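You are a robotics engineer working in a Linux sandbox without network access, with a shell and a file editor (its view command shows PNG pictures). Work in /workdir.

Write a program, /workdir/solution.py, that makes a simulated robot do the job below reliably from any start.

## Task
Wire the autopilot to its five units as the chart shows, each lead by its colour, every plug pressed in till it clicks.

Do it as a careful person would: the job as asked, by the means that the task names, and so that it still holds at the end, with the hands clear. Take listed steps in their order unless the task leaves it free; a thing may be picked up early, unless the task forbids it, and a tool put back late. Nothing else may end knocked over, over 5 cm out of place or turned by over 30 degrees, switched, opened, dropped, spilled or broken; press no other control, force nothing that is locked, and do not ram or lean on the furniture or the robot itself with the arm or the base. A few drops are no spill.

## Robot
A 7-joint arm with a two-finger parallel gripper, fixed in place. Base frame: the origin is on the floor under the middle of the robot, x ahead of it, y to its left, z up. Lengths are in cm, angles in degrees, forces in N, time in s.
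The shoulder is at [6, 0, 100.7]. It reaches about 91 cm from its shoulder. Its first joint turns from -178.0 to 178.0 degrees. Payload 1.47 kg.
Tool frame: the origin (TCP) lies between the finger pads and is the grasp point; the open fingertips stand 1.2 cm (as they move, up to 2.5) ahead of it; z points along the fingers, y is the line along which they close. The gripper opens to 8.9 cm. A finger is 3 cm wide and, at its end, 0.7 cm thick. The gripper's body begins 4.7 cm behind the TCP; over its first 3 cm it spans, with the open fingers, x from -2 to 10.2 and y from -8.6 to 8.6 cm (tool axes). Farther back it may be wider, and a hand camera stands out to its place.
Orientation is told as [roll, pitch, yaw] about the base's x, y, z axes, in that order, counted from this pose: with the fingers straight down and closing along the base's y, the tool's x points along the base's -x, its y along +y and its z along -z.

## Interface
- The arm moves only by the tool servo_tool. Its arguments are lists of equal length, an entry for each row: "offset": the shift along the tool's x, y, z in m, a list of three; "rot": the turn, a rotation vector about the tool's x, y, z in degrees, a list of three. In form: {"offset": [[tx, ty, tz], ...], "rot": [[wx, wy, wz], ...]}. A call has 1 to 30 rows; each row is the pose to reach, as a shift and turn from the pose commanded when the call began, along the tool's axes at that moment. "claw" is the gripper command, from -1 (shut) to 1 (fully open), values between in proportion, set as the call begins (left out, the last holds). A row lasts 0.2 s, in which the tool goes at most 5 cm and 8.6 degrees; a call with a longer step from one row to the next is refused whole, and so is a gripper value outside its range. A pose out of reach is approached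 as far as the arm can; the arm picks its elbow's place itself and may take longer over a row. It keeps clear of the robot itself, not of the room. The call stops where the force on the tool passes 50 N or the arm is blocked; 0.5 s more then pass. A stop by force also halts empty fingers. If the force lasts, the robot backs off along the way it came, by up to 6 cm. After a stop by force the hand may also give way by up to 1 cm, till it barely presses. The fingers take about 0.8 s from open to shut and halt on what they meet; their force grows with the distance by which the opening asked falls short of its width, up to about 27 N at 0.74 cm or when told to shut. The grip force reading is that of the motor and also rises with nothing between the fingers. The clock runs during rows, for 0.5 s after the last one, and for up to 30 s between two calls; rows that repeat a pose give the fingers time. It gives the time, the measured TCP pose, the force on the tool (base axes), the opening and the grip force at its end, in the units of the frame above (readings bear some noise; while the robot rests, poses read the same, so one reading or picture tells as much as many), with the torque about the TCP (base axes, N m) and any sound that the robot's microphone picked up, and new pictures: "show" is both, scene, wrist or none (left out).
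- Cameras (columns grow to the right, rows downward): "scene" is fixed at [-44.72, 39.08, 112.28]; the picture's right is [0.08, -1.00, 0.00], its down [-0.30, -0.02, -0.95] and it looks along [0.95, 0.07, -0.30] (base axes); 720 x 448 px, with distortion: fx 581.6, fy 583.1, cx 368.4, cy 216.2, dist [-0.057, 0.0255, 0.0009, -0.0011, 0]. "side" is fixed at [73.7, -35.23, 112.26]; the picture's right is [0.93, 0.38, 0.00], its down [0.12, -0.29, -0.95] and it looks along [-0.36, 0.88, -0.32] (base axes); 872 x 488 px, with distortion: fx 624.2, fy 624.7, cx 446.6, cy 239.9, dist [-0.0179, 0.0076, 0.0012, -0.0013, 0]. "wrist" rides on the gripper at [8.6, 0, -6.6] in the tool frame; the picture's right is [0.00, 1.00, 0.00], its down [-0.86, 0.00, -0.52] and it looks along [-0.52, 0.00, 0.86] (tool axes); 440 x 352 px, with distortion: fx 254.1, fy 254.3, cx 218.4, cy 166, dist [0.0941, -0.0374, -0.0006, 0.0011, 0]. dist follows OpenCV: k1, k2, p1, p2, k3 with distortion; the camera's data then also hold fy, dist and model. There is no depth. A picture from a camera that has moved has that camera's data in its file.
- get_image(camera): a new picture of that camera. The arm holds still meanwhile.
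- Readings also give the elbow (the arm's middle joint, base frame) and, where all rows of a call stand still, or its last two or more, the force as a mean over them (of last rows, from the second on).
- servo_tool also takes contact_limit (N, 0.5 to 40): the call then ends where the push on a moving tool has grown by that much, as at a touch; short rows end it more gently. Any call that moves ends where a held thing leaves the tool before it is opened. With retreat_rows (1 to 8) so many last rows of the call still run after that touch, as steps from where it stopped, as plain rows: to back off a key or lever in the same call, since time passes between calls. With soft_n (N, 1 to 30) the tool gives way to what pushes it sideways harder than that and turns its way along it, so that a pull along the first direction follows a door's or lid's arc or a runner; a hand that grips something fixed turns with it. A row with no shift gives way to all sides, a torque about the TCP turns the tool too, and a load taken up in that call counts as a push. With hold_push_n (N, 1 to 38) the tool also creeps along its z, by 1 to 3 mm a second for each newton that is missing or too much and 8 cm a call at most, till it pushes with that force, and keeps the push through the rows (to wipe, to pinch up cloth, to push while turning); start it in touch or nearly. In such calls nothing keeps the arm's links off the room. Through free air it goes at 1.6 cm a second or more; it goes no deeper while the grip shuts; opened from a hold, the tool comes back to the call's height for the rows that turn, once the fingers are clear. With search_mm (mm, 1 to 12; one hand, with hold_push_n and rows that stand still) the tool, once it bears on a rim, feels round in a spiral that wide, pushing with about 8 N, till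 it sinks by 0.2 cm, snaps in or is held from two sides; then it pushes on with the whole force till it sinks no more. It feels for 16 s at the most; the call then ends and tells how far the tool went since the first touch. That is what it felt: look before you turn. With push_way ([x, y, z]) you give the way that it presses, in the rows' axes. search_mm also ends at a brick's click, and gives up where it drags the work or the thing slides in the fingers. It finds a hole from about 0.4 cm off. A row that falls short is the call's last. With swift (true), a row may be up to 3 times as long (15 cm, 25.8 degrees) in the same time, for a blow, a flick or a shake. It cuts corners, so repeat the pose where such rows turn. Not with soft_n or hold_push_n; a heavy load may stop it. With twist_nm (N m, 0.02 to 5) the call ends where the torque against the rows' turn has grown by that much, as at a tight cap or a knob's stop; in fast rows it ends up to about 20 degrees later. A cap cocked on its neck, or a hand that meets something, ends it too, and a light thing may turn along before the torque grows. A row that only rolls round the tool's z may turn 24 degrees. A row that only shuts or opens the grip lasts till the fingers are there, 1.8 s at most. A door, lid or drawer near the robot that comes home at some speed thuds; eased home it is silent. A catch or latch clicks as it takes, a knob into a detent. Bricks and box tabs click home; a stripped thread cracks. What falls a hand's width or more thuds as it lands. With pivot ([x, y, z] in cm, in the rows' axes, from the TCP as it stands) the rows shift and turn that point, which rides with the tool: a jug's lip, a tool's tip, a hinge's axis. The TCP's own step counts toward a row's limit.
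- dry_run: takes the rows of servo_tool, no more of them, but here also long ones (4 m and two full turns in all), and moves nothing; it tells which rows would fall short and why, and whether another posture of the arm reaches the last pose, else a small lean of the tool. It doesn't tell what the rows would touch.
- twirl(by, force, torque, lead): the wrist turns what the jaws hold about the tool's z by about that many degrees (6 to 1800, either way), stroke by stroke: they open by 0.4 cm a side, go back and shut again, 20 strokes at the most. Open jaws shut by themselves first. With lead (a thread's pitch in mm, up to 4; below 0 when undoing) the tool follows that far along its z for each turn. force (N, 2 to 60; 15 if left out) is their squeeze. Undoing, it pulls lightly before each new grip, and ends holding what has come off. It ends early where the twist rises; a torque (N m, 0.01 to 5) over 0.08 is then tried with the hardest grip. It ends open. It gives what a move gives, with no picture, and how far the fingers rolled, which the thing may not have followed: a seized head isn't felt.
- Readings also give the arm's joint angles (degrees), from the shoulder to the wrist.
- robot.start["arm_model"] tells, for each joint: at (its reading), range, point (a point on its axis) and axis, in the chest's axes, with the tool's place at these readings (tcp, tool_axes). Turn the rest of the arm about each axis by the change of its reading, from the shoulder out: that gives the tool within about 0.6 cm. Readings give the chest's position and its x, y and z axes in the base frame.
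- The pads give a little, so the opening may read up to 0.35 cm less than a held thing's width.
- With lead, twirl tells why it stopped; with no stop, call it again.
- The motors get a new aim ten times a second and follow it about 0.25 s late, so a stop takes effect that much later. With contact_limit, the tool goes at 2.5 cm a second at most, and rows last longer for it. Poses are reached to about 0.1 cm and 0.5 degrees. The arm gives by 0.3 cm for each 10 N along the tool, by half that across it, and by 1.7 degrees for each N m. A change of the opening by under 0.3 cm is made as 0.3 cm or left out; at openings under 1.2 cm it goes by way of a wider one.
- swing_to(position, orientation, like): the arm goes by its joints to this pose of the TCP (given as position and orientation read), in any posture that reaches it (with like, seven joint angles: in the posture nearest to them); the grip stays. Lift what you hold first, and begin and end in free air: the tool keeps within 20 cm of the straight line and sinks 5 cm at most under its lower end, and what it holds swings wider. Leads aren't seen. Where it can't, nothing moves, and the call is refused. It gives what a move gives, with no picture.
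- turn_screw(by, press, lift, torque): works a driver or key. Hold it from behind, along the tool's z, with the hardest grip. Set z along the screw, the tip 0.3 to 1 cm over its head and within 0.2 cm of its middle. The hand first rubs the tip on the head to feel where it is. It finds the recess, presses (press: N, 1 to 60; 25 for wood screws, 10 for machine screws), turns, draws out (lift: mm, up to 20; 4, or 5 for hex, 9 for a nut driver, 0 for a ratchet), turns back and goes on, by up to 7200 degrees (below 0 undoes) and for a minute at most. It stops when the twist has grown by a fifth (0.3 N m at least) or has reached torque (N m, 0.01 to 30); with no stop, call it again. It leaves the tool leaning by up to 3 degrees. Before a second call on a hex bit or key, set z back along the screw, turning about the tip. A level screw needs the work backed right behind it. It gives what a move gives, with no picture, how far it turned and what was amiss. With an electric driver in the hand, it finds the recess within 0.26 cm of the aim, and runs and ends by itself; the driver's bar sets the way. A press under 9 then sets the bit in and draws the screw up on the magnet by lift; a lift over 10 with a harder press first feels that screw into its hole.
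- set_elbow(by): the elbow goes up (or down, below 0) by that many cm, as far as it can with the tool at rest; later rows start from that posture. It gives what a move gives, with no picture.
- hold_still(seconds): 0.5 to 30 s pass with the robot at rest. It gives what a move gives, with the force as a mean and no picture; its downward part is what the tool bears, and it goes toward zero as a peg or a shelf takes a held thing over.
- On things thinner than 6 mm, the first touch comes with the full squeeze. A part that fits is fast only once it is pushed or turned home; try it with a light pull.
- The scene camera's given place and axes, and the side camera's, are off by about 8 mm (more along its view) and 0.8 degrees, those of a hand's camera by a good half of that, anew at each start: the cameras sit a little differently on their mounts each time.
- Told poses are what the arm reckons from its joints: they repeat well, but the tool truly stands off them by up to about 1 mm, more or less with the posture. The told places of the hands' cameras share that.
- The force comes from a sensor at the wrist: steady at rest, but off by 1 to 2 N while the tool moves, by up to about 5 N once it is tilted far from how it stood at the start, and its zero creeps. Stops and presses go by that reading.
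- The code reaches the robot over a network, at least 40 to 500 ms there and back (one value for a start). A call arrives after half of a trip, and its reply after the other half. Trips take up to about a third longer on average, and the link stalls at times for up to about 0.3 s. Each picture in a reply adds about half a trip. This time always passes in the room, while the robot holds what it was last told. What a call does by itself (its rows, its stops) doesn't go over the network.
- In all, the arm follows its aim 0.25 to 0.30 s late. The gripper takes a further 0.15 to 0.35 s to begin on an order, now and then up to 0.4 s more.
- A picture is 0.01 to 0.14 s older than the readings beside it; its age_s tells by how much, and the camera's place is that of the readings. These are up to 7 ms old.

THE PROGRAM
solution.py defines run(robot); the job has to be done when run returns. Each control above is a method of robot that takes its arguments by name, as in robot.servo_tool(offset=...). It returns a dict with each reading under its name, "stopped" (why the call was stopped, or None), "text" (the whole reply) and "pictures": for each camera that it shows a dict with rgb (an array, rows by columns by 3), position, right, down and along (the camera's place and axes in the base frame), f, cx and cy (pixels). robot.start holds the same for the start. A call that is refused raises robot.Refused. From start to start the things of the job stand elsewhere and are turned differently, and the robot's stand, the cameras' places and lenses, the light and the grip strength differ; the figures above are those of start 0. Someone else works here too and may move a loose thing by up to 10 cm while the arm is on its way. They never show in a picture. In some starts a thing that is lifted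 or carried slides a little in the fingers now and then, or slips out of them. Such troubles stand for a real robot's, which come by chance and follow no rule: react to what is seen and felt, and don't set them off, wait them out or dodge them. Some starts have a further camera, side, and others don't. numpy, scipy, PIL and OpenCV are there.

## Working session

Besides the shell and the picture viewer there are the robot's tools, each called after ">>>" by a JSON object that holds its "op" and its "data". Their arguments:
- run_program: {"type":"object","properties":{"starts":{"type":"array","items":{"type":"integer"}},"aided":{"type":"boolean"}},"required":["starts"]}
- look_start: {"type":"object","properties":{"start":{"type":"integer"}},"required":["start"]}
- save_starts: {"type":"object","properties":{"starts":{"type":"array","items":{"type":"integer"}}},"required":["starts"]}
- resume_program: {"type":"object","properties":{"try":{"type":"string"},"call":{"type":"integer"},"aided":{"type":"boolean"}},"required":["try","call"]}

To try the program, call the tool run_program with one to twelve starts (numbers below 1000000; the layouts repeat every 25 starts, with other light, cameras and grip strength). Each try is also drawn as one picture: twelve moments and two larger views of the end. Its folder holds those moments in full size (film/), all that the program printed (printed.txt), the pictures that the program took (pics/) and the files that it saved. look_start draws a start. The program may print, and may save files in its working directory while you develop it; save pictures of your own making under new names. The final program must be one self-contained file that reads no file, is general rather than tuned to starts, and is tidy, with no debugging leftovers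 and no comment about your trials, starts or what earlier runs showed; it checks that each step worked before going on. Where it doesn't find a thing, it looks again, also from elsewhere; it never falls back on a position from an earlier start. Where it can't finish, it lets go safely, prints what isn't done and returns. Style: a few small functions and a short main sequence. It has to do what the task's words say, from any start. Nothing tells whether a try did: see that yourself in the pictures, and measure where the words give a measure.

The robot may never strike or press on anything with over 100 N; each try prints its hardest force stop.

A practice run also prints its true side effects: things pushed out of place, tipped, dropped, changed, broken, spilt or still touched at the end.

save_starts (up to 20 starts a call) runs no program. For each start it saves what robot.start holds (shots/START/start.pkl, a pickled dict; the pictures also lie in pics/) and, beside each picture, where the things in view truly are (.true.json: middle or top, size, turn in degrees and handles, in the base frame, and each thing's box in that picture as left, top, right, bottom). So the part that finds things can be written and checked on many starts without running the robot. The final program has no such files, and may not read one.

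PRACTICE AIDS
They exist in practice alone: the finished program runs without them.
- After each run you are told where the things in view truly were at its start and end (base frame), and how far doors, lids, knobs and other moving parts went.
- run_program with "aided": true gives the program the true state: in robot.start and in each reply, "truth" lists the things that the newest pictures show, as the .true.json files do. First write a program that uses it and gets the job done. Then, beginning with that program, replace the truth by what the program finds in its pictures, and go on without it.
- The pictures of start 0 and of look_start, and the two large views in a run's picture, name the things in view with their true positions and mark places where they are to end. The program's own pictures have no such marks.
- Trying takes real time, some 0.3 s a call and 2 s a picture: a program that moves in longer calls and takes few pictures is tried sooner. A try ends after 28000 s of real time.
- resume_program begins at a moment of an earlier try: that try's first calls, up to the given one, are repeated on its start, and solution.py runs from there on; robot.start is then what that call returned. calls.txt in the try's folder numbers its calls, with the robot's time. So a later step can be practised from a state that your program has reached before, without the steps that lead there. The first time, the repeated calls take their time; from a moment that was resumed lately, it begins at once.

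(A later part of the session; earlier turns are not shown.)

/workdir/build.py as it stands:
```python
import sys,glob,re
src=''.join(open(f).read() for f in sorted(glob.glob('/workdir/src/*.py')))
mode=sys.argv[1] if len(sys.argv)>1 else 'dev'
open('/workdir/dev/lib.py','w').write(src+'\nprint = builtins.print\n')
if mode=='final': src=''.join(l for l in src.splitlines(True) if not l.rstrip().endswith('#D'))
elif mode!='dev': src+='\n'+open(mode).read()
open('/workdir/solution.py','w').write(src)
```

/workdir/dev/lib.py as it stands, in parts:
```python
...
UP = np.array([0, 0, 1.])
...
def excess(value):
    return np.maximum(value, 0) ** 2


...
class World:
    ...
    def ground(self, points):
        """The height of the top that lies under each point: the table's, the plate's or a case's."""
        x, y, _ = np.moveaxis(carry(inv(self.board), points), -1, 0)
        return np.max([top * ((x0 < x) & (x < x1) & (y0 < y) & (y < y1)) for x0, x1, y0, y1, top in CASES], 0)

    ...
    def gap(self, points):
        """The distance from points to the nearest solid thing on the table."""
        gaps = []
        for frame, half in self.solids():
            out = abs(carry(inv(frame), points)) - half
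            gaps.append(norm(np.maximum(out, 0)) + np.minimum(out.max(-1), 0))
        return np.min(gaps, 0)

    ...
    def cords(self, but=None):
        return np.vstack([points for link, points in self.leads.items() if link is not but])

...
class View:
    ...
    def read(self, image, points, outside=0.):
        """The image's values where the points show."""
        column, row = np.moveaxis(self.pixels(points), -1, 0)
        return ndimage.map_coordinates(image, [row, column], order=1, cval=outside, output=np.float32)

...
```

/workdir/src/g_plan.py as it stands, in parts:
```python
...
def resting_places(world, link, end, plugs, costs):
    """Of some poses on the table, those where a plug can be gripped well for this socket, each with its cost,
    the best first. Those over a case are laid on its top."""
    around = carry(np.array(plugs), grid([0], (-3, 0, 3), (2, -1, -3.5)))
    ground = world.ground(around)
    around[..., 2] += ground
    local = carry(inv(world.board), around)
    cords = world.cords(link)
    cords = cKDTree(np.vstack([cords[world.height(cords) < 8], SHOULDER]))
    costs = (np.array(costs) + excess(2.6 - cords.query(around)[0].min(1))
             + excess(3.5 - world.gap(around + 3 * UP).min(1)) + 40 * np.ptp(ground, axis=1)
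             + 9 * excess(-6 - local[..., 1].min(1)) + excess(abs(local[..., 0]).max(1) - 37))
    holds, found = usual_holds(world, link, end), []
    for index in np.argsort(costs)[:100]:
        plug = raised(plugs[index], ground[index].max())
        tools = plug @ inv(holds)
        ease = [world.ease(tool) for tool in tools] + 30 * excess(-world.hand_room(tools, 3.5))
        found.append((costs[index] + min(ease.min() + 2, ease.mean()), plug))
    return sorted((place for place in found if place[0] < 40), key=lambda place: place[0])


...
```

```bash
cd /workdir && cat dev/t15.py; cat dev/off.py; cat dev/mk.py; cat sm.sh; ls runs | tail -30; nproc
```

```text
from off import *
import sys
class A: reply={'clock':0}
DBG.extend([None,A]); LOG.append({})
seen=set()
for s in pickle.load(open('states018.pkl','rb')):
    if s['li']!=int(sys.argv[1]) or s['end']!=0 or s['run'] in seen: continue
    seen.add(s['run']); w,L=world_at(s)
    D=logof('018_'+s['run'][-8:]); restore(w,[l for l in D if 'state' in l][0]['state']) if L is LINKS[1] else 0
    t=time.time(); P=places_round(w,L,0)[:8:2]
    print(s['run'][-3:],[(int(c),*carry(inv(w.board),p[:3,3]).round().astype(int).tolist()) for c,p in P],end=' ')
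    choose(w,L,True); print('   ',round(time.time()-t,1))
from lib import *
import glob
class FA: pass
def loadrun(d):
    D=pickle.load(open(f'/workdir/runs/{d}/log.pkl','rb')); a=FA(); a.mount_fix=D['fix']; a.tint=D['tint']; a.width=8.87; V=[]
    for l in D['log']:
        a.tool=l['tool']; a.width=l['width']; v=View(l['pic'],a); v.tag=l['tag']; v.truth=l['truth']; V.append(v)
    w=World(D['board']); w.chart=D.get('chart'); w.colour={L:c for L,c in zip(LINKS,('blue','yellow','green','red','white'))}
    return a,w,V
def mont(ims,nc,fn='/workdir/dev/v.png'):
    ims=[np.ascontiguousarray(i) for i in ims]
    while len(ims)%nc: ims.append(np.zeros_like(ims[0]))
    cv2.imwrite(fn,np.vstack([np.hstack(ims[i:i+nc]) for i in range(0,len(ims),nc)])[...,::-1])
R14=[f'014_start{s}' for s in (101,103,105,108,110,111,113,115,116,119,121,124)]
RGB={'blue':(40,80,255),'yellow':(220,190,0),'green':(0,170,60),'red':(230,30,30),'white':(120,120,120)}
def draw(w,k=9,extra=()):
    top=np.full((int(42*k),int(100*k),3),255,np.uint8); side=np.full((int(22*k),int(100*k),3),255,np.uint8)
    T=lambda p:(int((p[0]+50)*k),int((28-p[1])*k)); S=lambda p:(int((p[0]+50)*k),int((21-p[2])*k))
    for x0,x1,y0,y1,h in CASES: cv2.rectangle(top,T((x0,y0)),T((x1,y1)),(0,0,0)); cv2.rectangle(side,S((x0,0,0)),S((x1,0,h)),(0,0,0))
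    c=carry(inv(w.board)@w.chart,[(-21,0,0),(21,0,0)]); cv2.line(top,T(c[0]),T(c[1]),(0,0,0),2)
    for L in LINKS:
        for p in carry(inv(w.board),w.leads[L]): cv2.circle(top,T(p),1,RGB[w.colour[L]],-1); cv2.circle(side,S(p),1,RGB[w.colour[L]],-1)
        for pl in w.loose[L]:
            a,b=carry(inv(w.board)@pl,[(0,0,-2.6),(0,0,1)]); cv2.arrowedLine(top,T(a),T(b),(255,0,255),1); cv2.arrowedLine(side,S(a),S(b),(255,0,255),1)
    for p in extra: p=carry(inv(w.board),p); cv2.circle(top,T(p),2,(0,200,200),-1); cv2.circle(side,S(p),2,(0,200,200),-1)
    return np.vstack([top,side])
def restore(w,s):
    w.seated={(LINKS[i],e) for i,e in s['seated']}; w.leads={L:np.float64(p) for L,p in zip(LINKS,s['leads'])}; w.loose={L:list(p) for L,p in zip(LINKS,s['loose'])}
def logof(d): return pickle.load(open(f'/workdir/runs/{d}/log.pkl','rb'))['log']
def tiles(vs,L,colour,plugs,mid,half=35,k=4):
    ims=[]
    for v in vs:
        u=v.pixels(mid).astype(int).clip(0,(439,351))
        for src in (v.rgb,np.repeat(v.mask(colour)[...,None]*255,3,2).astype(np.uint8)):
            im=cv2.resize(np.pad(src,((half,half),(half,half),(0,0)))[u[1]:u[1]+2*half,u[0]:u[0]+2*half],None,fx=k,fy=k,interpolation=cv2.INTER_CUBIC)
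            for P,c in zip(plugs,((255,0,255),(0,255,255),(255,128,0))):
                for part in plug_parts(L,L.body[0]):
                    h=cv2.convexHull(np.float32((v.pixels(carry(P,part))-u+half+.5)*k)); cv2.polylines(im,[h.astype(np.int32)],True,c,1)
            ims.append(im)
    return ims
def world_at(s):
    w=World(s['board']); w.chart=s['chart']; w.colour=dict(zip(LINKS,('blue','yellow','green','red','white'))); restore(w,s['state']); return w,LINKS[s['li']]
# usage: mk.py RUN n 'python body using arm, world'  -> builds solution.py with the state of that log entry embedded
import sys,pickle,base64,zlib,subprocess,numpy as np
run,n,body=sys.argv[1],int(sys.argv[2]),sys.argv[3]
D=pickle.load(open(f'/workdir/runs/{run}/log.pkl','rb')); st=D['log'][n-1]['state']
S=dict(board=D['board'].tolist(),chart=D['chart'].tolist(),fix=D['fix'].tolist(),tint=D['tint'].tolist(),seated=st['seated'],leads=[np.round(p,2).tolist() for p in st['leads']],loose=[[q.tolist() for q in p] for p in st['loose']])
blob=base64.b64encode(zlib.compress(pickle.dumps(S,2))).decode()
open('/workdir/dev/_res.py','w').write(f'''
def run(robot):
    import base64, zlib
    S=pickle.loads(zlib.decompress(base64.b64decode({blob!r})))
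    arm=Arm(robot); world=World(np.array(S['board'])); world.chart=np.array(S['chart']); arm.mount_fix=np.array(S['fix']); arm.tint=np.array(S['tint'])
    world.colour=dict(zip(LINKS,('blue','yellow','green','red','white'))); DBG.extend([world, arm]); LOG.append(dict(pic=None))
    world.seated={{(LINKS[i],e) for i,e in S['seated']}}; world.leads={{L:np.array(p).reshape(-1,3) for L,p in zip(LINKS,S['leads'])}}; world.loose={{L:[np.array(q) for q in p] for L,p in zip(LINKS,S['loose'])}}
    blue,yellow,green,red,white=LINKS
    try:
'''+''.join('        '+l+'\n' for l in body.split('\n'))+'''    finally:
        LOG[0].update({k:v for k,v in LOG[1].items() if k in ('pic','tool','width','truth','tag')} if len(LOG)>1 else {})
        pickle.dump(dict(log=LOG, board=world.board, chart=world.chart, fix=arm.mount_fix, tint=arm.tint), open('log.pkl', 'wb'))
''')
subprocess.run(['python3','build.py','dev/_res.py'],cwd='/workdir')
l=[l for l in open(f'/workdir/runs/{run}/calls.txt') if 'get_image' in l]
print('call',l[n-1].strip())
#!/bin/bash
for d in /workdir/runs/$1_start*; do echo "== $(basename $d) $(tail -2 $d/dbg.txt | tr '\n' ' ') plans $(grep -c ' plan ' $d/dbg.txt)"; awk '/ plan /{p=substr($1,1,1) $2} /TROUBLE|HEARD|UNSEATED|jammed|rise stopped|refused|Traceback|Error|Stopped/{k=($1=="TROUBLE")? $3" "$4" "$5" "$6 : ($1=="HEARD"||$1=="UNSEATED")? $1" "$2 : $1; c[p":"k]++} END{for(k in c) print k" x"c[k]}' $d/dbg.txt | sort | tr '\n' ';'; echo; done
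014_start119
014_start121
014_start124
015_start113
016_start107
016_start113
017_start107
018_start200
018_start201
018_start202
018_start203
018_start204
018_start205
018_start206
018_start208
018_start209
018_start210
018_start211
018_start212
019_start203
020_start203
021_start203
022_start203
023_start203
024_start203
025_start201
026_start204
027_start203
028_start203
029_start203
2
```

View /workdir/start0/pics/000_scene.png

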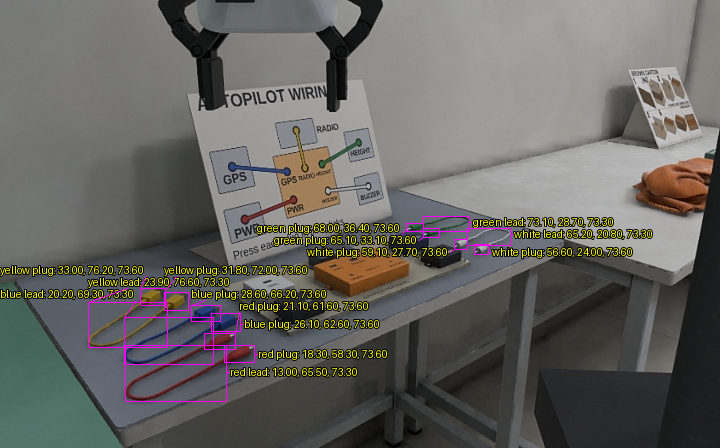

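```bash
cd /workdir && python3 - <<'E'
import re
p='src/g_plan.py'; s=open(p).read()
s=s.replace("""+ 40 * np.ptp(ground, axis=1)
""","""+ 40 * np.ptp(ground, axis=1) + 1.5 * ground.max(1)
""")
open(p,'w').write(s)
E
python3 build.py; cd dev; rm -f dbg.txt; (python3 t15.py 1 > o1.txt; cat dbg.txt > d1.txt) ; cat o1.txt d1.txt
```

```text
200 [(8, 14, 16, 1), (9, 2, 0, 4), (10, 9, 8, 1), (12, 10, 17, 1)] yellow 0 plan none move c25 g15 a20B b-1 w1.7 at[-26  12] y29 dip-0 roll-0 rest[-26  12] y109 t 0 n 1
    6.1
201 [(5, 14, 16, 1), (9, 0, -1, 4), (9, -2, 0, 4), (10, 9, 8, 1)] yellow 0 plan none move c5 g1 a0B b-1 w1.7 at[-25   9] y-0 dip-0 roll-0 rest[-23  12] y80 t 0 n 1
    8.4
202 [(5, -14, 16, 1), (9, 0, 0, 4), (9, -2, 0, 4), (10, 9, 8, 1)] yellow 0 plan none move c4 g1 a-0B b-1 w1.7 at[-28  13] y-4 dip-0 roll-0 rest[-22  15] y51 t 0 n 1
    7.0
203 [(9, 0, 0, 4), (9, -2, 0, 4), (10, -9, 9, 1), (19, 2, 17, 1)] yellow 0 plan c30 g6 a50B b-1 w1.7 at[-26  11] y15 dip-0 roll0 rest[0 0] y-136 move c3 g1 a-0B b1 w1.7 at[-27  14] y14 dip-0 roll0 rest[-22  14] y44 t 0 n 1
    9.8
204 [(9, 0, 0, 4), (9, -2, 0, 4), (10, 9, 8, 1), (31, -16, 11, 1)] yellow 0 plan none move c4 g1 a-0A b-1 w1.7 at[-24  14] y-15 dip-0 roll0 rest[-24  14] y65 t 0 n 1
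    7.9
205 [(9, 0, 0, 4), (9, -2, 0, 4), (10, 9, 8, 1), (15, 2, 17, 1)] yellow 0 plan c27 g4 a60B b-1 w1.7 at[-24   2] y-16 dip-0 roll0 rest[0 0] y-41 move c4 g2 a-0B b0 w1.7 at[-23   6] y-15 dip-0 roll0 rest[-23   2] y-15 t 0 n 1
    9.4
206 [(4, -14, 16, 1), (6, -10, 17, 1), (8, -16, 18, 1), (9, 2, 17, 1)] yellow 0 plan none move c10 g3 a0B b-1 w1.7 at[-27  12] y-18 dip-0 roll0 rest[-22  12] y62 t 0 n 1
    7.3
208 [(9, 0, 0, 4), (9, -2, 0, 4), (10, 9, 8, 1), (30, -16, 11, 1)] yellow 0 plan none move c5 g1 a0B b-1 w1.7 at[-26  13] y-7 dip-0 roll0 rest[-26  13] y73 t 0 n 1
    8.6
209 [(9, 0, -1, 4), (9, -2, 0, 4), (10, 9, 8, 1), (26, -2, 17, 1)] yellow 0 plan none move c5 g1 a0A b-1 w1.7 at[-24   9] y0 dip-0 roll-0 rest[-29  14] y80 t 0 n 1
    7.2
210 [(2, -16, 18, 1), (9, 0, -1, 4), (9, -2, 0, 4), (10, -9, 8, 1)] yellow 0 plan none move c7 g4 a0A b1 w1.7 at[-14  22] y-25 dip-0 roll-0 rest[-16  20] y55 t 0 n 1
    8.1
211 [(9, 0, 0, 4), (9, -2, 0, 4), (10, -9, 8, 1), (15, -10, 17, 1)] yellow 0 plan c29 g8 a60B b-1 w1.7 at[-23   9] y27 dip-0 roll0 rest[0 0] y119 move c6 g4 a0B b0 w1.7 at[-25  12] y28 dip-0 roll0 rest[-23  10] y58 t 0 n 1
    12.7
212 [(9, 0, -1, 4), (9, -2, 0, 4), (10, 9, 8, 1), (23, -2, 17, 1)] yellow 0 plan c28 g7 a35A b-1 w1.7 at[-24   9] y3 dip-0 roll0 rest[ 0 -1] y-85 move c5 g1 a-0A b-1 w1.7 at[-24   9] y3 dip-0 roll0 rest[-33  14] y83 t 0 n 1
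    12.8cat: dbg.txt: No such file or directory
```

```bash
cd /workdir && python3 - <<'E'
p='src/g_plan.py'; s=open(p).read()
old=s[s.index("    costs = (np.array(costs) + excess(2.6"):s.index("    holds, found = usual_holds")]
new='''    among_cases = (abs(local[..., 0]).min(1) < 17) * np.where(ground.max(1) > 1, 5, 12)
    costs = (np.array(costs) + excess(2.6 - cords.query(around)[0].min(1)) + among_cases
             + excess(3.5 - world.gap(around + 3 * UP).min(1)) + 40 * np.ptp(ground, axis=1)
             + 9 * excess(-6 - local[..., 1].min(1)) + excess(abs(local[..., 0]).max(1) - 35))
'''
s=s.replace(old,new)
open(p,'w').write(s)
E
python3 build.py; cd dev; (python3 t15.py 1 > o1.txt & python3 t15.py 0 > o0.txt; wait) ; cut -c1-250 o1.txt | grep -v '^  '; cut -c1-250 o0.txt | grep -v '^  '
```

```text
200 [(9, 0, -1, 4), (9, -2, 0, 4), (21, 9, 8, 1), (24, 10, 17, 1)] yellow 0 plan none move c25 g15 a20B b-1 w1.7 at[-26  12] y29 dip-0 roll-0 rest[-26  12] y109 t 0 n 1
201 [(9, 0, -1, 4), (9, -2, 0, 4), (20, 10, 17, 1), (21, 9, 8, 1)] yellow 0 plan none move c5 g1 a0B b-1 w1.7 at[-25   9] y-0 dip-0 roll-0 rest[-23  12] y80 t 0 n 1
202 [(9, 0, 0, 4), (9, -2, 0, 4), (20, -10, 17, 1), (21, 9, 8, 1)] yellow 0 plan none move c4 g1 a-0B b-1 w1.7 at[-28  13] y-4 dip-0 roll-0 rest[-22  15] y51 t 0 n 1
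203 [(9, 0, 0, 4), (9, -2, 0, 4), (21, -9, 9, 1), (31, 2, 17, 1)] yellow 0 plan c30 g6 a50B b-1 w1.7 at[-26  11] y15 dip-0 roll0 rest[0 0] y-136 move c3 g1 a-0B b1 w1.7 at[-27  14] y14 dip-0 roll0 rest[-22  14] y44 t 0 n 1
204 [(9, 0, 0, 4), (9, -2, 0, 4), (21, 9, 8, 1)] yellow 0 plan none move c4 g1 a-0A b-1 w1.7 at[-24  14] y-15 dip-0 roll0 rest[-24  14] y65 t 0 n 1
205 [(9, 0, 0, 4), (9, -2, 0, 4), (21, 9, 8, 1), (27, 2, 17, 1)] yellow 0 plan c27 g4 a60B b-1 w1.7 at[-24   2] y-16 dip-0 roll0 rest[0 0] y-41 move c4 g2 a-0B b0 w1.7 at[-23   6] y-15 dip-0 roll0 rest[-23   2] y-15 t 0 n 1
206 [(9, 0, 0, 4), (9, -2, 0, 4), (17, 14, 16, 1), (20, 16, 18, 1)] yellow 0 plan none move c10 g3 a0B b-1 w1.7 at[-27  12] y-18 dip-0 roll0 rest[-22  12] y62 t 0 n 1
208 [(9, 0, 0, 4), (9, -2, 0, 4), (21, 9, 8, 1)] yellow 0 plan none move c5 g1 a0B b-1 w1.7 at[-26  13] y-7 dip-0 roll0 rest[-26  13] y73 t 0 n 1
209 [(9, 0, -1, 4), (9, -2, 0, 4), (21, 9, 8, 1), (38, -2, 17, 1)] yellow 0 plan none move c5 g1 a0A b-1 w1.7 at[-24   9] y0 dip-0 roll-0 rest[-29  14] y80 t 0 n 1
210 [(9, 0, -1, 4), (9, -2, 0, 4), (19, -14, 16, 1), (21, -9, 8, 1)] yellow 0 plan none move c7 g4 a0A b1 w1.7 at[-14  22] y-25 dip-0 roll-0 rest[-22  18] y55 t 0 n 1
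211 [(9, 0, 0, 4), (9, -2, 0, 4), (21, -9, 8, 1), (27, -10, 17, 1)] yellow 0 plan c30 g8 a60B b-1 w1.7 at[-23   9] y27 dip-0 roll0 rest[0 0] y119 move c6 g4 a0B b0 w1.7 at[-25  12] y28 dip-0 roll0 rest[-23  10] y58 t 0 n 1
212 [(9, 0, -1, 4), (9, -2, 0, 4), (21, 9, 8, 1), (35, -2, 17, 1)] yellow 0 plan c28 g7 a35A b-1 w1.7 at[-24   9] y3 dip-0 roll0 rest[ 0 -1] y-85 move c6 g1 a-0B b-1 w1.7 at[-24   9] y3 dip-0 roll0 rest[-31  11] y83 t 0 n 1
200 [(2, -31, 2, 1), (3, -28, 5, 1), (4, -34, 1, 1), (5, -24, 6, 1)] blue 0 plan c63 g41 a20A b-1 w1.7 at[-23   1] y11 dip0 roll0 rest[-31   2] y-104 move c18 g13 a-0A b1 w1.7 at[-24   6] y11 dip0 roll0 rest[-26   4] y91 t 0 n 1
201 [(2, -31, 2, 1), (2, -28, 2, 1), (3, -31, 5, 1), (5, -24, 5, 1)] blue 0 plan c13 g2 a20A b1 w1.7 at[-23   6] y1 dip-0 roll0 rest[-31   2] y-112 move none t 0 n 1
202 [(1, -34, 5, 1), (2, -31, 2, 1), (2, -34, 1, 1), (2, -28, 2, 1)] blue 0 plan c17 g2 a20A b1 w1.7 at[-23   6] y0 dip-0 roll0 rest[-34   5] y-96 move none t 0 n 1
203 [(1, -31, 14, 1), (1, -30, 17, 1), (1, -34, 5, 1), (2, -30, 10, 1)] blue 0 plan c18 g4 a50B b-1 w1.7 at[-22   1] y-2 dip-0 roll0 rest[-30  17] y-138 move none t 0 n 1
204 [(1, -34, 5, 1), (2, -31, 7, 1), (2, -34, 8, 1), (2, -28, 7, 1)] blue 0 plan c16 g5 a35A b1 w1.7 at[-26   5] y-2 dip-0 roll0 rest[-34   5] y87 move none t 0 n 1
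205 [(1, -27, 19, 1), (1, -30, 17, 1), (1, -34, 5, 1), (2, -30, 10, 1)] blue 0 plan c19 g4 a55B b1 w1.7 at[-29   4] y-6 dip-0 roll-0 rest[-27  19] y-109 move none t 0 n 1
206 [(1, -34, 5, 1), (2, -31, 2, 1), (2, -28, 2, 1), (2, -34, 8, 1)] blue 0 plan c19 g4 a20A b1 w1.7 at[-24   6] y-0 dip-0 roll0 rest[-31   2] y-84 move none t 0 n 1
208 [(2, -31, 7, 1), (2, -28, 7, 1), (3, -31, 5, 1), (4, -24, 6, 1)] blue 0 plan c16 g2 a20A b1 w1.7 at[-26   6] y1 dip0 roll0 rest[-31   5] y-89 move none t 0 n 1
209 [(3, -34, 5, 1), (4, -28, 5, 1), (5, -24, 5, 1), (6, -24, 3, 1)] blue 0 plan c19 g7 a35A b1 w1.7 at[-24   6] y5 dip-0 roll0 rest[-34   5] y-93 move none t 0 n 1
210 [(1, -31, 14, 1), (1, -30, 17, 1), (1, -24, 21, 1), (2, -29, 13, 1)] blue 0 plan c11 g2 a60B b1 w1.7 at[-23   6] y11 dip0 roll0 rest[-31  14] y66 move none t 0 n 1
211 [(0, -31, 14, 1), (1, -34, 5, 1), (2, -30, 10, 1), (2, -31, 7, 1)] blue 0 plan c23 g7 a20A b1 w1.7 at[-28   6] y-2 dip-0 roll0 rest[-31  14] y-92 move none t 0 n 1
212 [(1, -33, 11, 1), (2, -30, 10, 1), (2, -31, 5, 1), (2, -34, 8, 1)] blue 0 plan c17 g6 a20A b1 w1.7 at[-24   6] y-0 dip0 roll0 rest[-33  11] y-74 move none t 0 n 1
```

>>> {"op": "run_program", "data": {"starts": [201,203,204], "aided": true}}

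```text
start 201: the program ran to its end; ended at 1210 s after 563 calls; force stops 0; side effects: none; picture: runs/030_start201/film.png
truly, at the start (base frame, cm): red lead middle [4.5, 57.8, 73.3]; red plug middle [10.7, 51.2, 73.6], turned -123.0 degrees; red plug middle [13.1, 54.9, 73.6], turned -123.0 degrees; blue lead middle [14.9, 62.9, 73.3]; blue plug middle [19.6, 55.2, 73.6], turned -134.0 degrees; blue plug middle [22.7, 58.4, 73.6], turned -134.0 degrees; yellow lead middle [18.9, 70.5, 73.3]; yellow plug middle [23.5, 62.5, 73.6], turned -136.0 degrees; yellow plug middle [26.7, 65.6, 73.6], turned -136.0 degrees; green lead middle [66.5, 18.0, 73.3]; green plug middle [58.1, 21.8, 73.6], turned 52.0 degrees; green plug middle [60.8, 25.3, 73.6], turned 52.0 degrees; white lead middle [59.8, 11.8, 73.3]; white plug middle [51.1, 14.7, 73.6], turned 58.0 degrees; white plug middle [53.4, 18.5, 73.6], turned 58.0 degrees
truly, at the end (base frame, cm): red lead middle [29.1, 43.6, 79.6]; red plug middle [30.3, 39.1, 77.0], turned 52.0 degrees; red plug middle [22.0, 46.1, 76.8], turned 98.0 degrees; blue lead middle [32.1, 46.3, 79.7]; blue plug middle [33.7, 42.3, 77.1], turned -44.0 degrees; blue plug middle [27.7, 51.7, 76.7], turned 137.0 degrees; yellow lead middle [42.5, 42.0, 83.2]; yellow plug middle [40.9, 43.8, 76.9], turned 133.0 degrees; yellow plug middle [36.6, 39.4, 76.8], turned 135.0 degrees; green lead middle [45.5, 35.2, 78.3]; green plug middle [39.5, 36.4, 76.8], turned 159.0 degrees; green plug middle [48.9, 30.5, 76.8], turned 165.0 degrees; white lead middle [41.5, 31.8, 80.1]; white plug middle [36.3, 33.2, 76.8], turned -174.0 degrees; white plug middle [43.2, 24.8, 76.4], turned 162.0 degrees; wiring chart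 middle [50.7, 58.9, 87.5], turned -39.0 degrees

start 203: the program ran to its end; ended at 1740 s after 792 calls; force stops 0; side effects: none; picture: runs/030_start203/film.png
truly, at the start (base frame, cm): red lead middle [5.0, 53.4, 73.3]; red plug middle [10.0, 45.9, 73.6], turned -132.0 degrees; red plug middle [12.9, 49.2, 73.6], turned -132.0 degrees; blue lead middle [15.1, 55.9, 73.3]; blue plug middle [19.5, 48.0, 73.6], turned -137.0 degrees; blue plug middle [22.6, 51.0, 73.6], turned -138.0 degrees; yellow lead middle [17.2, 63.0, 73.3]; yellow plug middle [23.9, 56.8, 73.6], turned -120.0 degrees; yellow plug middle [25.8, 60.0, 73.6], turned -121.0 degrees; green lead middle [66.0, 15.6, 73.3]; green plug middle [57.4, 19.0, 73.6], turned 55.0 degrees; green plug middle [60.0, 22.6, 73.6], turned 55.0 degrees; white lead middle [61.5, 10.1, 73.3]; white plug middle [52.3, 11.0, 73.6], turned 71.0 degrees; white plug middle [53.7, 15.2, 73.6], turned 71.0 degrees; wiring chart middle [54.4, 47.0, 87.5], turned -46.0 degrees
truly, at the end (base frame, cm): red lead middle [26.5, 32.7, 79.0]; red plug middle [30.3, 32.0, 77.0], turned 53.0 degrees; red plug middle [22.0, 38.9, 76.8], turned 34.0 degrees; blue lead middle [32.2, 38.8, 80.1]; blue plug middle [33.6, 35.3, 77.1], turned -45.0 degrees; blue plug middle [27.6, 44.6, 76.7], turned 135.0 degrees; yellow lead middle [41.9, 32.0, 81.2]; yellow plug middle [36.6, 32.3, 76.9], turned -45.0 degrees; yellow plug middle [41.0, 36.7, 76.9], turned 134.0 degrees; green lead middle [45.0, 28.0, 83.3]; green plug middle [39.5, 29.3, 76.8], turned -143.0 degrees; green plug middle [48.8, 23.4, 76.8], turned 163.0 degrees; white lead middle [42.9, 23.3, 81.6]; white plug middle [43.2,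 17.8, 76.4], turned -179.0 degrees; white plug middle [36.3, 26.1, 76.8], turned -36.0 degrees; wiring chart middle [54.4, 47.0, 87.5], turned -46.0 degrees

start 204: the program ran to its end; ended at 1638 s after 720 calls; force stops 0; side effects: none; picture: runs/030_start204/film.png
truly, at the start (base frame, cm): red lead middle [14.3, 49.3, 73.3]; red plug middle [19.4, 41.9, 73.6], turned -132.0 degrees; red plug middle [22.3, 45.2, 73.6], turned -132.0 degrees; blue lead middle [19.1, 58.6, 73.3]; blue plug middle [23.3, 50.7, 73.6], turned -138.0 degrees; blue plug middle [26.6, 53.6, 73.6], turned -138.0 degrees; yellow lead middle [31.8, 66.9, 73.3]; yellow plug middle [34.2, 58.0, 73.6], turned -151.0 degrees; yellow plug middle [38.0, 60.2, 73.6], turned -151.0 degrees; green lead middle [73.9, 16.2, 73.3]; green plug middle [64.7, 16.8, 73.6], turned 73.0 degrees; green plug middle [66.0, 21.0, 73.6], turned 73.0 degrees; white lead middle [65.4, 7.1, 73.3]; white plug middle [56.8, 10.4, 73.6], turned 55.0 degrees; white plug middle [59.3, 14.1, 73.6], turned 55.0 degrees
truly, at the end (base frame, cm): red lead middle [36.0, 34.5, 79.5]; red plug middle [37.4, 32.0, 77.0], turned 140.0 degrees; red plug middle [29.1, 38.9, 76.9], turned 65.0 degrees; blue lead middle [40.3, 41.4, 82.6]; blue plug middle [40.6, 35.2, 77.1], turned 135.0 degrees; blue plug middle [34.7, 44.6, 76.7], turned 135.0 degrees; yellow lead middle [43.8, 37.0, 83.9]; yellow plug middle [48.0, 36.7, 76.9], turned 134.0 degrees; yellow plug middle [43.6, 32.3, 76.9], turned 135.0 degrees; green lead middle [52.9, 28.9, 81.8]; green plug middle [55.9, 23.4, 76.8], turned 164.0 degrees; green plug middle [46.6, 29.4, 76.8], turned 37.0 degrees; white lead middle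 [50.3, 23.3, 81.1]; white plug middle [43.3, 26.1, 76.8], turned -172.0 degrees; white plug middle [50.3, 17.8, 76.4], turned -174.0 degrees; wiring chart middle [64.1, 39.0, 87.5], turned -48.0 degrees
```

```bash
cd /workdir; ./sm.sh 030; cut -c1-200 runs/030_start203/dbg.txt | grep -v -e '^   ready' -e '^   hover' 
```

```text
== 030_start201 All five leads are wired. t 1209.8  plans 11

== 030_start203 All five leads are wired. t 1740.3  plans 18
w0:HEARD thud x1;w0:arm was stopped: the x1;y1:jammed x1;y1:plug is not where x2;
== 030_start204 All five leads are wired. t 1637.5  plans 16
y1:plug is not where x1;
board 8 0.09 [122.02 113.86  91.58] [35.   30.7  73.03]
yellow 0 plan c30 g6 a50B b-1 w1.7 at[-26  11] y15 dip-0 roll0 rest[0 0] y92 move c3 g1 a-0A b-1 w1.7 at[-26  11] y15 dip-0 roll0 rest[-24  13] y45 t 82.2 n 18
   grip 1.71 [-0.04 -0.04 -0.39] true[-0.03 -0.03  0.02] tilt 90 vs 90
   put c3 g1 a-0A b-1 w1.7 at[-26  11] y15 dip-0 roll0 rest[-24  13] y45
yellow 0 plan c28 g4 a60B b1 w1.7 at[-26  15] y36 dip-0 roll-0 rest[-2  0] y-97 move c4 g4 a-0B b-1 w1.7 at[-24  13] y46 dip-0 roll0 rest[-24  13] y46 t 163.5 n 24
   grip 1.71 [-0.02 -0.01 -0.38] true[-0.03 -0.04 -0.07] tilt 89 vs 90
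   put c4 g4 a0B b-1 w1.7 at[-24  13] y46 dip-0 roll0 rest[-24  13] y46
yellow 0 plan c29 g3 a60B b1 w1.7 at[-26  15] y41 dip-0 roll-0 rest[-2  0] y69 move none t 248.8 n 30
   grip 1.67 [-0.02  0.07 -0.03] true[-0.03  0.01  0.07] tilt 90 vs 90
   then c27 g3 a60B b1 w1.7 at[-26  15] y42 dip-0 roll-0 rest[-2  0] y-75
   press 10 4 None [-0.15 -0.11  0.44] 0.8 [0.5, 0.7, 7.5] [-0.21, -0.06, -0.51] 
   press 20 None snap [-0.08 -0.05 -0.02] 2.2 [2.5, 0.3, 20.2] None 
yellow 1 plan c36 g13 a35A b-1 w1.7 at[2 0] y-80 dip0 roll-0 move c19 g7 a-0A b-1 w1.7 at[2 0] y-80 dip0 roll-0 rest[2 0] y-80 t 370.8 n 37
   grip 1.67 [ 0.01  0.04 -0.01] true[-0.03  0.03  0.26] tilt 90 vs 90
   put c17 g7 a0A b-1 w1.7 at[2 0] y-82 dip0 roll-0 rest[2 0] y-80
yellow 1 plan c32 g12 a35A b-1 w1.7 at[2 0] y-87 dip0 roll0 move c22 g9 a-20A b-1 w1.7 at[2 0] y-87 dip0 roll0 rest[0 0] y-90 t 454.2 n 43
  TROUBLE the plug is not where it was seen t 492.2
yellow 1 plan c49 g20 a35A b-1 w1.7 at[2 0] y-86 dip-0 roll0 move none t 523.9 n 48
  TROUBLE the plug is not where it was seen t 554.4
yellow 1 plan c54 g11 a20A b-1 w1.7 at[2 0] y-87 dip0 roll-0 move c19 g6 a-20B b-1 w1.7 at[2 0] y-87 dip0 roll-0 rest[0 0] y-90 t 587.1 n 53
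   grip 1.67 [ 0.07 -0.05 -0.  ] true[-0.02  0.03 -0.01] tilt 90 vs 90
   put c17 g6 a-20B b-1 w1.7 at[2 0] y-87 dip0 roll-0 rest[0 0] y-90
yellow 1 plan c52 g10 a20A b-0 w1.7 at[0 0] y-98 dip0 roll-0 move c18 g7 a0A b-0 w1.7 at[0 0] y-98 dip0 roll-0 rest[-2  0] y-100 t 673.8 n 59
   grip 1.67 [-0.   -0.03 -0.01] true[-0.03  0.04  0.18] tilt 90 vs 90
   put c17 g7 a0A b-0 w1.7 at[0 0] y-98 dip0 roll0 rest[-2  0] y-100
yellow 1 plan c28 g14 a55B b-0 w1.7 at[-1  0] y-99 dip16 roll16 move none t 759.2 n 65
   jammed 1.98
   grip 1.71 [0.04 0.76 0.02] true[-0.14 -0.01  0.05] tilt 73 vs 74
   then c20 g14 a55B b-0 w1.7 at[-1  0] y-99 dip16 roll16
   press 10 4 None [-0.01  0.11  0.49] 2.4 [-0.2, 1.5, 0.5] [0.03, 0.16, -0.5]  it sank and 
   press 20 None None [0.02 0.13 0.23] 3.1 [-5.5, -7.4, 16.3] None 
   press 26 None snap [ 0.34  0.36 -0.18] 3.0 [-4.9, -7.2, 20.4] None 
   seats y0 0/-0.1/0.38 y1 0/0.1/0.25
blue 0 plan c13 g2 a20A b1 w1.7 at[-22   6] y-2 dip0 roll-0 rest[-31  14] y-37 move none t 874.8 n 72
   grip 1.67 [ 0.04  0.   -0.06] true[-0.03 -0.03  0.12] tilt 90 vs 90
   then c13 g2 a20A b1 w1.7 at[-22   6] y-3 dip0 roll-0 rest[-31  14] y-103
   press 10 4 None [-0.14 -0.06  0.44] 0.3 [-5.0, -8.5, 8.0] [-0.07, 0.0, -0.33] 
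   press 20 None snap [0.02 0.03 0.  ] 1.1 [-3.6, -9.7, 19.7] None 
blue 1 plan c12 g4 a55B b0 w1.7 at[-34  14] y173 dip-0 roll-0 move none t 984.2 n 79
   grip 1.71 [-0.03 -0.04  0.01] true[-0.03  0.02  0.11] tilt 90 vs 90
   then c11 g4 a55B b0 w1.7 at[-33  14] y173 dip-0 roll-0
   press 10 4 None [0.1  0.05 0.47] 2.1 [-0.2, 0.5, 7.9] [0.19, 0.09, -0.37] 
   press 20 None snap [0.14 0.15 0.01] 2.9 [-3.6, -2.1, 18.0] None 
   seats b0 0/-0.1/0.44 b1 0/0.1/0.41 y0 0/0.0/0.38 y1 0/0.2/0.30
green 0 plan c5 g0 a14A b-1 w1.2 at[23 12] y-170 dip-0 roll-0 rest[31 14] y129 move none t 1088.0 n 86
   grip 1.22 [-0.01 -0.03 -0.03] true[-0.03  0.01  0.31] tilt 90 vs 90
   then c5 g0 a14A b-1 w1.2 at[23 12] y-170 dip-0 roll-0 rest[31 14] y-43
   press 10 4 None [-0.1  -0.24  0.66] 2.3 [0.9, -0.2, 1.1] [-0.12, -0.3, -0.53]  it sank and 
   press 20 None snap [-0.04 -0.02 -0.18] 3.5 [1.9, 2.1, 16.9] None 
green 1 plan c12 g1 a14A b1 w1.2 at[27 13] y1 dip-0 roll0 move none t 1187.7 n 93
   grip 1.1 [ 0.03 -0.04  0.02] true[-0.03 -0.01  0.17] tilt 90 vs 90
   then c12 g1 a14A b1 w1.2 at[27 13] y0 dip-0 roll0
   press 10 4 None [-0.11 -0.08  0.66] 1.5 [-0.1, -0.8, 1.6] [-0.16, -0.14, -0.88]  it sank and 
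   press 20 None snap [-0.06  0.02  0.04] 3.2 [1.6, -1.1, 19.3] None 
   seats b1 0/0.0/0.40 g0 0/-0.1/0.40 g1 0/-0.1/0.42 y0 0/-0.1/0.39 y1 0/0.1/0.27
red 0 plan c7 g0 a14A b1 w1.2 at[-28  -2] y3 dip-0 roll0 rest[-29   5] y-167 move none t 1275.8 n 100
   grip 1.22 [ 0.01  0.02 -0.01] true[-0.04  0.11  0.02] tilt 90 vs 90
   then c6 g0 a14A b1 w1.2 at[-28  -2] y2 dip-0 roll0 rest[-29   5] y3
   press 10 4 None [ 0.08 -0.11  0.32] 2.4 [1.8, 7.1, 7.0] [0.07, 0.01, -0.5] 
   press 20 None snap [ 0.08 -0.08 -0.14] 3.2 [0.2, 4.7, 19.4] None 
red 1 plan c5 g0 a45B b-1 w1.2 at[-27   5] y170 dip17 roll-0 move none t 1386.2 n 107
   grip 1.22 [ 0.03 -0.03  0.02] true[0.04 0.02 0.12] tilt 74 vs 73
   then c4 g0 a45B b-1 w1.2 at[-27   5] y169 dip17 roll0
   press 10 4 None [ 0.12 -0.09  0.37] 1.2 [8.4, 2.1, 8.5] [0.05, -0.08, -0.44] 
   press 20 None snap [-0.13 -0.01 -0.13] 1.4 [8.8, 0.3, 14.2] None 
   seats b0 0/-0.1/0.45 b1 0/0.1/0.42 r0 0/-0.1/0.38 r1 0/0.0/0.39 y0 0/-0.1/0.35 y1 0/0.1/0.31
white 0 plan c5 g0 a14A b-1 w1.2 at[24  2] y-152 dip-0 roll-0 rest[31  6] y129 move none t 1480.7 n 114
   grip 1.22 [-0.03 -0.01 -0.04] true[-0.03 -0.06  0.02] tilt 91 vs 90
   then c5 g0 a14A b-1 w1.2 at[24  2] y-154 dip-0 roll-0 rest[31  6] y132
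   HEARD thud 1512.8
  TROUBLE the arm was stopped: the held thing left the tool; the commanded pose is now the measured one t 1512.8
white 0 plan c10 g0 a14A b1 w1.2 at[26 -2] y-146 dip-0 roll-0 rest[31 -1] y-39 move none t 1540.6 n 120
   grip 1.18 [0.01 0.   0.01] true[-0.03  0.04  0.08] tilt 90 vs 90
   then c10 g0 a14A b1 w1.2 at[26 -2] y-146 dip-0 roll-0 rest[31 -1] y174
   press 10 4 None [ 0.07 -0.05  0.52] 1.3 [0.8, -1.2, 1.7] [-0.02, -0.06, -0.52]  it sank and 
   press 20 None snap [ 0.03  0.03 -0.07] 2.4 [-4.3, -3.5, 20.3] None 
white 1 plan c16 g0 a14A b1 w1.2 at[29  1] y-4 dip0 roll0 move none t 1632.4 n 127
   grip 1.1 [-0.02  0.03  0.04] true[-0.03 -0.02 -0.  ] tilt 89 vs 90
   then c14 g0 a14A b1 w1.2 at[29  1] y-3 dip0 roll0
   press 10 4 None [-0.08 -0.12  0.46] 1.8 [0.1, -1.1, 1.2] [-0.02, -0.15, -0.84]  it sank and 
   press 20 None snap [-0.05  0.06 -0.1 ] 3.3 [1.4, -1.8, 20.7] None 
   seats g0 0/-0.2/0.39 g1 0/-0.1/0.42 r1 0/-0.1/0.34 w0 0/-0.1/0.44 w1 0/-0.1/0.32 y0 0/0.0/0.35 y1 0/0.1/0.27
   seats b0 0/-0.1/0.44 b1 0/0.0/0.39 g0 0/-0.1/0.41 g1 0/-0.1/0.44 r0 0/-0.1/0.39 r1 0/-0.1/0.37 w0 0/0.0/0.41 w1 0/-0.1/0.34 y0 0/0.0/0.38 y1 0/0.2/0.28
All five leads are wired.
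t 1740.3
```

View /workdir/runs/030_start203/film.png

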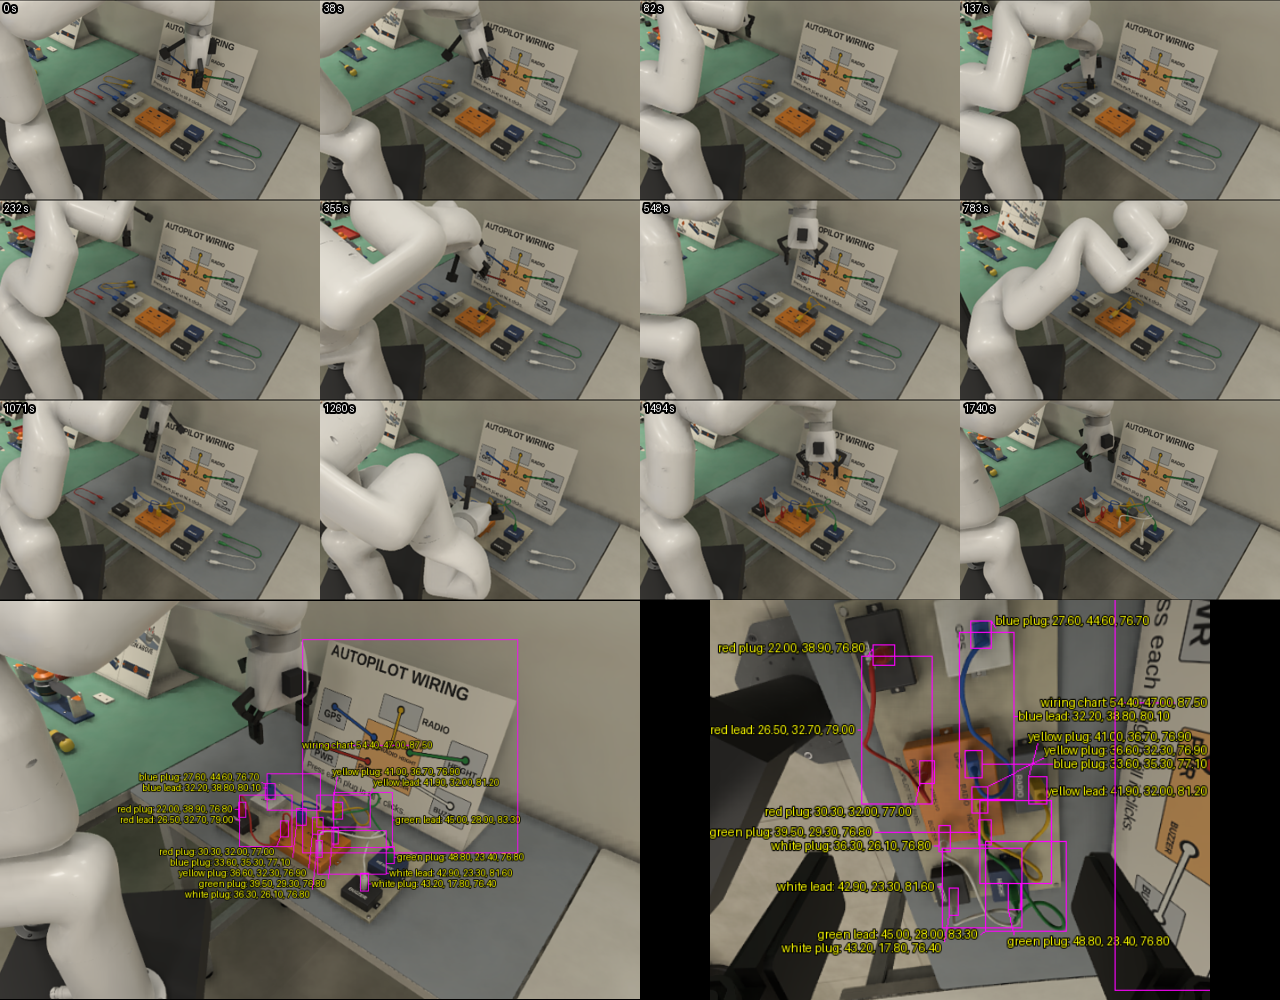

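```bash
cd /workdir && grep -h -e '^yellow' -e ready -e TROUB runs/030_start203/dbg.txt | cut -c1-150 | head -24; grep -h -e ' plan ' -e ready -e TROUB -e jam -e ' grip' runs/030_start204/dbg.txt | cut -c1-190 | head -30; grep -h ' plan ' runs/030_start201/dbg.txt | cut -c1-190 | head -4; cat dev/m.py
```

```text
yellow 0 plan c30 g6 a50B b-1 w1.7 at[-26  11] y15 dip-0 roll0 rest[0 0] y92 move c3 g1 a-0A b-1 w1.7 at[-26  11] y15 dip-0 roll0 rest[-24  13] y45 t 
   ready 0.96 [ 0.   -0.01 -0.07] true[-0.03  0.09  0.07] tilt 90 vs 90
yellow 0 plan c28 g4 a60B b1 w1.7 at[-26  15] y36 dip-0 roll-0 rest[-2  0] y-97 move c4 g4 a-0B b-1 w1.7 at[-24  13] y46 dip-0 roll0 rest[-24  13] y46
   ready 0.96 [-0.   -0.03  0.05] true[-0.03  0.05 -0.08] tilt 89 vs 90
yellow 0 plan c29 g3 a60B b1 w1.7 at[-26  15] y41 dip-0 roll-0 rest[-2  0] y69 move none t 248.8 n 30
   ready 0.98 [ 0.   -0.06 -0.11] true[-0.03  0.08  0.07] tilt 90 vs 90
yellow 1 plan c36 g13 a35A b-1 w1.7 at[2 0] y-80 dip0 roll-0 move c19 g7 a-0A b-1 w1.7 at[2 0] y-80 dip0 roll-0 rest[2 0] y-80 t 370.8 n 37
   ready 0.92 [ 0.    0.07 -0.09] true[-0.03 -0.01  0.26] tilt 90 vs 90
yellow 1 plan c32 g12 a35A b-1 w1.7 at[2 0] y-87 dip0 roll0 move c22 g9 a-20A b-1 w1.7 at[2 0] y-87 dip0 roll0 rest[0 0] y-90 t 454.2 n 43
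   ready 0.51 [ 0.   -1.33  0.17] true[-0.03  0.7  -0.71] tilt 90 vs 90
  TROUBLE the plug is not where it was seen t 492.2
yellow 1 plan c49 g20 a35A b-1 w1.7 at[2 0] y-86 dip-0 roll0 move none t 523.9 n 48
   ready 0.51 [ 0.   -0.25  0.24] true[-0.03  0.24 -0.11] tilt 90 vs 90
  TROUBLE the plug is not where it was seen t 554.4
yellow 1 plan c54 g11 a20A b-1 w1.7 at[2 0] y-87 dip0 roll-0 move c19 g6 a-20B b-1 w1.7 at[2 0] y-87 dip0 roll-0 rest[0 0] y-90 t 587.1 n 53
   ready 0.92 [-0.    0.03  0.1 ] true[-0.03  0.06  0.06] tilt 90 vs 90
yellow 1 plan c52 g10 a20A b-0 w1.7 at[0 0] y-98 dip0 roll-0 move c18 g7 a0A b-0 w1.7 at[0 0] y-98 dip0 roll-0 rest[-2  0] y-100 t 673.8 n 59
   ready 0.92 [ 0.    0.05 -0.04] true[-0.03 -0.01  0.24] tilt 90 vs 90
yellow 1 plan c28 g14 a55B b-0 w1.7 at[-1  0] y-99 dip16 roll16 move none t 759.2 n 65
   ready 0.94 [ 0.    0.02 -0.04] true[-0.01  0.01  0.18] tilt 75 vs 74
   ready 0.95 [-0.    0.04 -0.14] true[-0.03  0.1   0.12] tilt 90 vs 90
   ready 0.98 [ 0.   -0.05 -0.07] true[-0.03 -0.03  0.11] tilt 90 vs 90
   ready 0.95 [ 0.    0.01 -0.13] true[-0.03 -0.04  0.26] tilt 90 vs 90
   ready 0.93 [ 0.    0.03 -0.12] true[-0.03  0.04  0.17] tilt 90 vs 90
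yellow 0 plan none move c4 g1 a-0B b-1 w1.7 at[-24  14] y-15 dip-0 roll0 rest[-24  14] y65 t 86.7 n 18
   ready 0.97 [-0.    0.02  0.1 ] true[-0.03  0.1  -0.11] tilt 90 vs 90
   grip 1.68 [ 0.    0.04 -0.02] true[-0.03  0.05 -0.12] tilt 90 vs 90
yellow 0 plan c25 g3 a60B b-1 w1.7 at[-24  14] y60 dip-0 roll0 rest[ 0 -1] y-82 move c3 g3 a20B b-1 w1.7 at[-24  14] y60 dip-0 roll0 rest[-24  14] y60 t 179.9 n 24
   ready 0.97 [-0.   -0.05  0.03] true[-0.03 -0.03 -0.08] tilt 90 vs 90
   grip 1.68 [0.01 0.06 0.01] true[-0.03  0.01 -0.11] tilt 90 vs 90
yellow 0 plan c25 g3 a60B b-1 w1.7 at[-24  14] y59 dip-0 roll0 rest[ 0 -1] y-82 move none t 265.9 n 30
   ready 0.96 [ 0.   -0.05  0.02] true[-0.03 -0.04 -0.02] tilt 90 vs 90
   grip 1.68 [0.01 0.03 0.06] true[-0.03  0.03 -0.04] tilt 90 vs 90
yellow 1 plan none move c11 g1 a20A b0 w1.2 at[-2  1] y-100 dip0 roll0 rest[ 0 -1] y-90 t 393.0 n 37
   ready 0.47 [ 0.    0.04 -0.68] true[ 0.02 -0.01  0.85] tilt 90 vs 90
  TROUBLE the plug is not where it was seen t 431.5
yellow 1 plan none move c13 g1 a-20A b0 w1.2 at[-2  1] y-101 dip0 roll0 rest[ 0 -1] y-90 t 463.6 n 42
   ready 0.94 [ 0.   -0.01 -0.  ] true[ 0.02 -0.    0.2 ] tilt 90 vs 90
   grip 1.2 [-0.03 -0.   -0.04] true[ 0.02 -0.01  0.2 ] tilt 90 vs 90
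yellow 1 plan c24 g11 a27A b1 w1.7 at[-1  2] y-133 dip0 roll0 move none t 553.8 n 48
   ready 0.91 [0.   0.05 0.  ] true[-0.03 -0.03  0.16] tilt 90 vs 90
   grip 1.71 [ 0.04 -0.    0.01] true[-0.02 -0.03  0.16] tilt 90 vs 90
blue 0 plan c15 g4 a27A b1 w1.7 at[-26   5] y-6 dip0 roll-0 rest[-31  14] y-110 move none t 659.7 n 55
   ready 0.93 [-0.   -0.   -0.28] true[-0.03  0.05  0.13] tilt 90 vs 90
   grip 1.68 [-0.05 -0.03 -0.05] true[-0.03  0.03  0.13] tilt 90 vs 90
blue 1 plan c16 g10 a60B b-0 w1.7 at[-33  14] y169 dip-0 roll-0 move none t 774.5 n 62
   ready 0.96 [0.   0.03 0.06] true[-0.03 -0.08  0.11] tilt 90 vs 90
   grip 1.71 [ 0.02 -0.01 -0.07] true[-0.03 -0.07  0.11] tilt 90 vs 90
green 0 plan c12 g0 a14A b1 w1.2 at[25  6] y-152 dip-0 roll-0 rest[28  7] y-42 move none t 884.1 n 69
   ready 0.93 [ 0.    0.04 -0.1 ] true[-0.03  0.01  0.26] tilt 90 vs 90
   grip 1.2 [-0.01 -0.05 -0.06] true[-0.03  0.05  0.29] tilt 90 vs 90
green 1 plan none move c10 g7 a0B b1 w1.2 at[31 11] y-6 dip-0 roll0 rest[31  7] y10 t 977.1 n 76
   ready 0.95 [-0.   -0.01  0.07] true[-0.03 -0.02 -0.06] tilt 90 vs 90
   grip 1.08 [-0.04  0.05 -0.01] true[-0.01  0.01 -0.12] tilt 90 vs 90
yellow 0 plan none move c5 g1 a-0B b-1 w1.7 at[-25   9] y-0 dip-0 roll-0 rest[-23  12] y80 t 81.6 n 18
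yellow 0 plan c23 g4 a43A b-1 w1.7 at[-22  11] y71 dip9 roll8 rest[0 0] y67 move none t 168.5 n 24
yellow 1 plan c24 g11 a27A b1 w1.7 at[-2  2] y-129 dip-0 roll0 move none t 293.5 n 31
blue 0 plan c14 g2 a20A b1 w1.7 at[-22   6] y0 dip-0 roll0 rest[-31   7] y-95 move none t 403.6 n 38
import sys,glob,cv2,numpy as np
d,cam=sys.argv[1:3]; x0,y0,x1,y1=map(int,sys.argv[3].split(',')); nc=int(sys.argv[4]); sl=eval('slice(%s)'%sys.argv[5]) if len(sys.argv)>5 else slice(None); k=float(sys.argv[6]) if len(sys.argv)>6 else 1
F=sorted(glob.glob(f'/workdir/runs/{d}/pics/*_{cam}.png'))[sl]; ims=[]
for f in F:
    im=cv2.resize(cv2.imread(f)[y0:y1,x0:x1],None,fx=k,fy=k,interpolation=cv2.INTER_CUBIC); cv2.putText(im,f.split('/')[-1][:-4],(2,12),0,.4,(255,0,255),1); ims.append(im)
while len(ims)%nc: ims.append(ims[0]*0)
cv2.imwrite('/workdir/dev/v.png',np.vstack([np.hstack(ims[i:i+nc]) for i in range(0,len(ims),nc)])); print(len(F))
```

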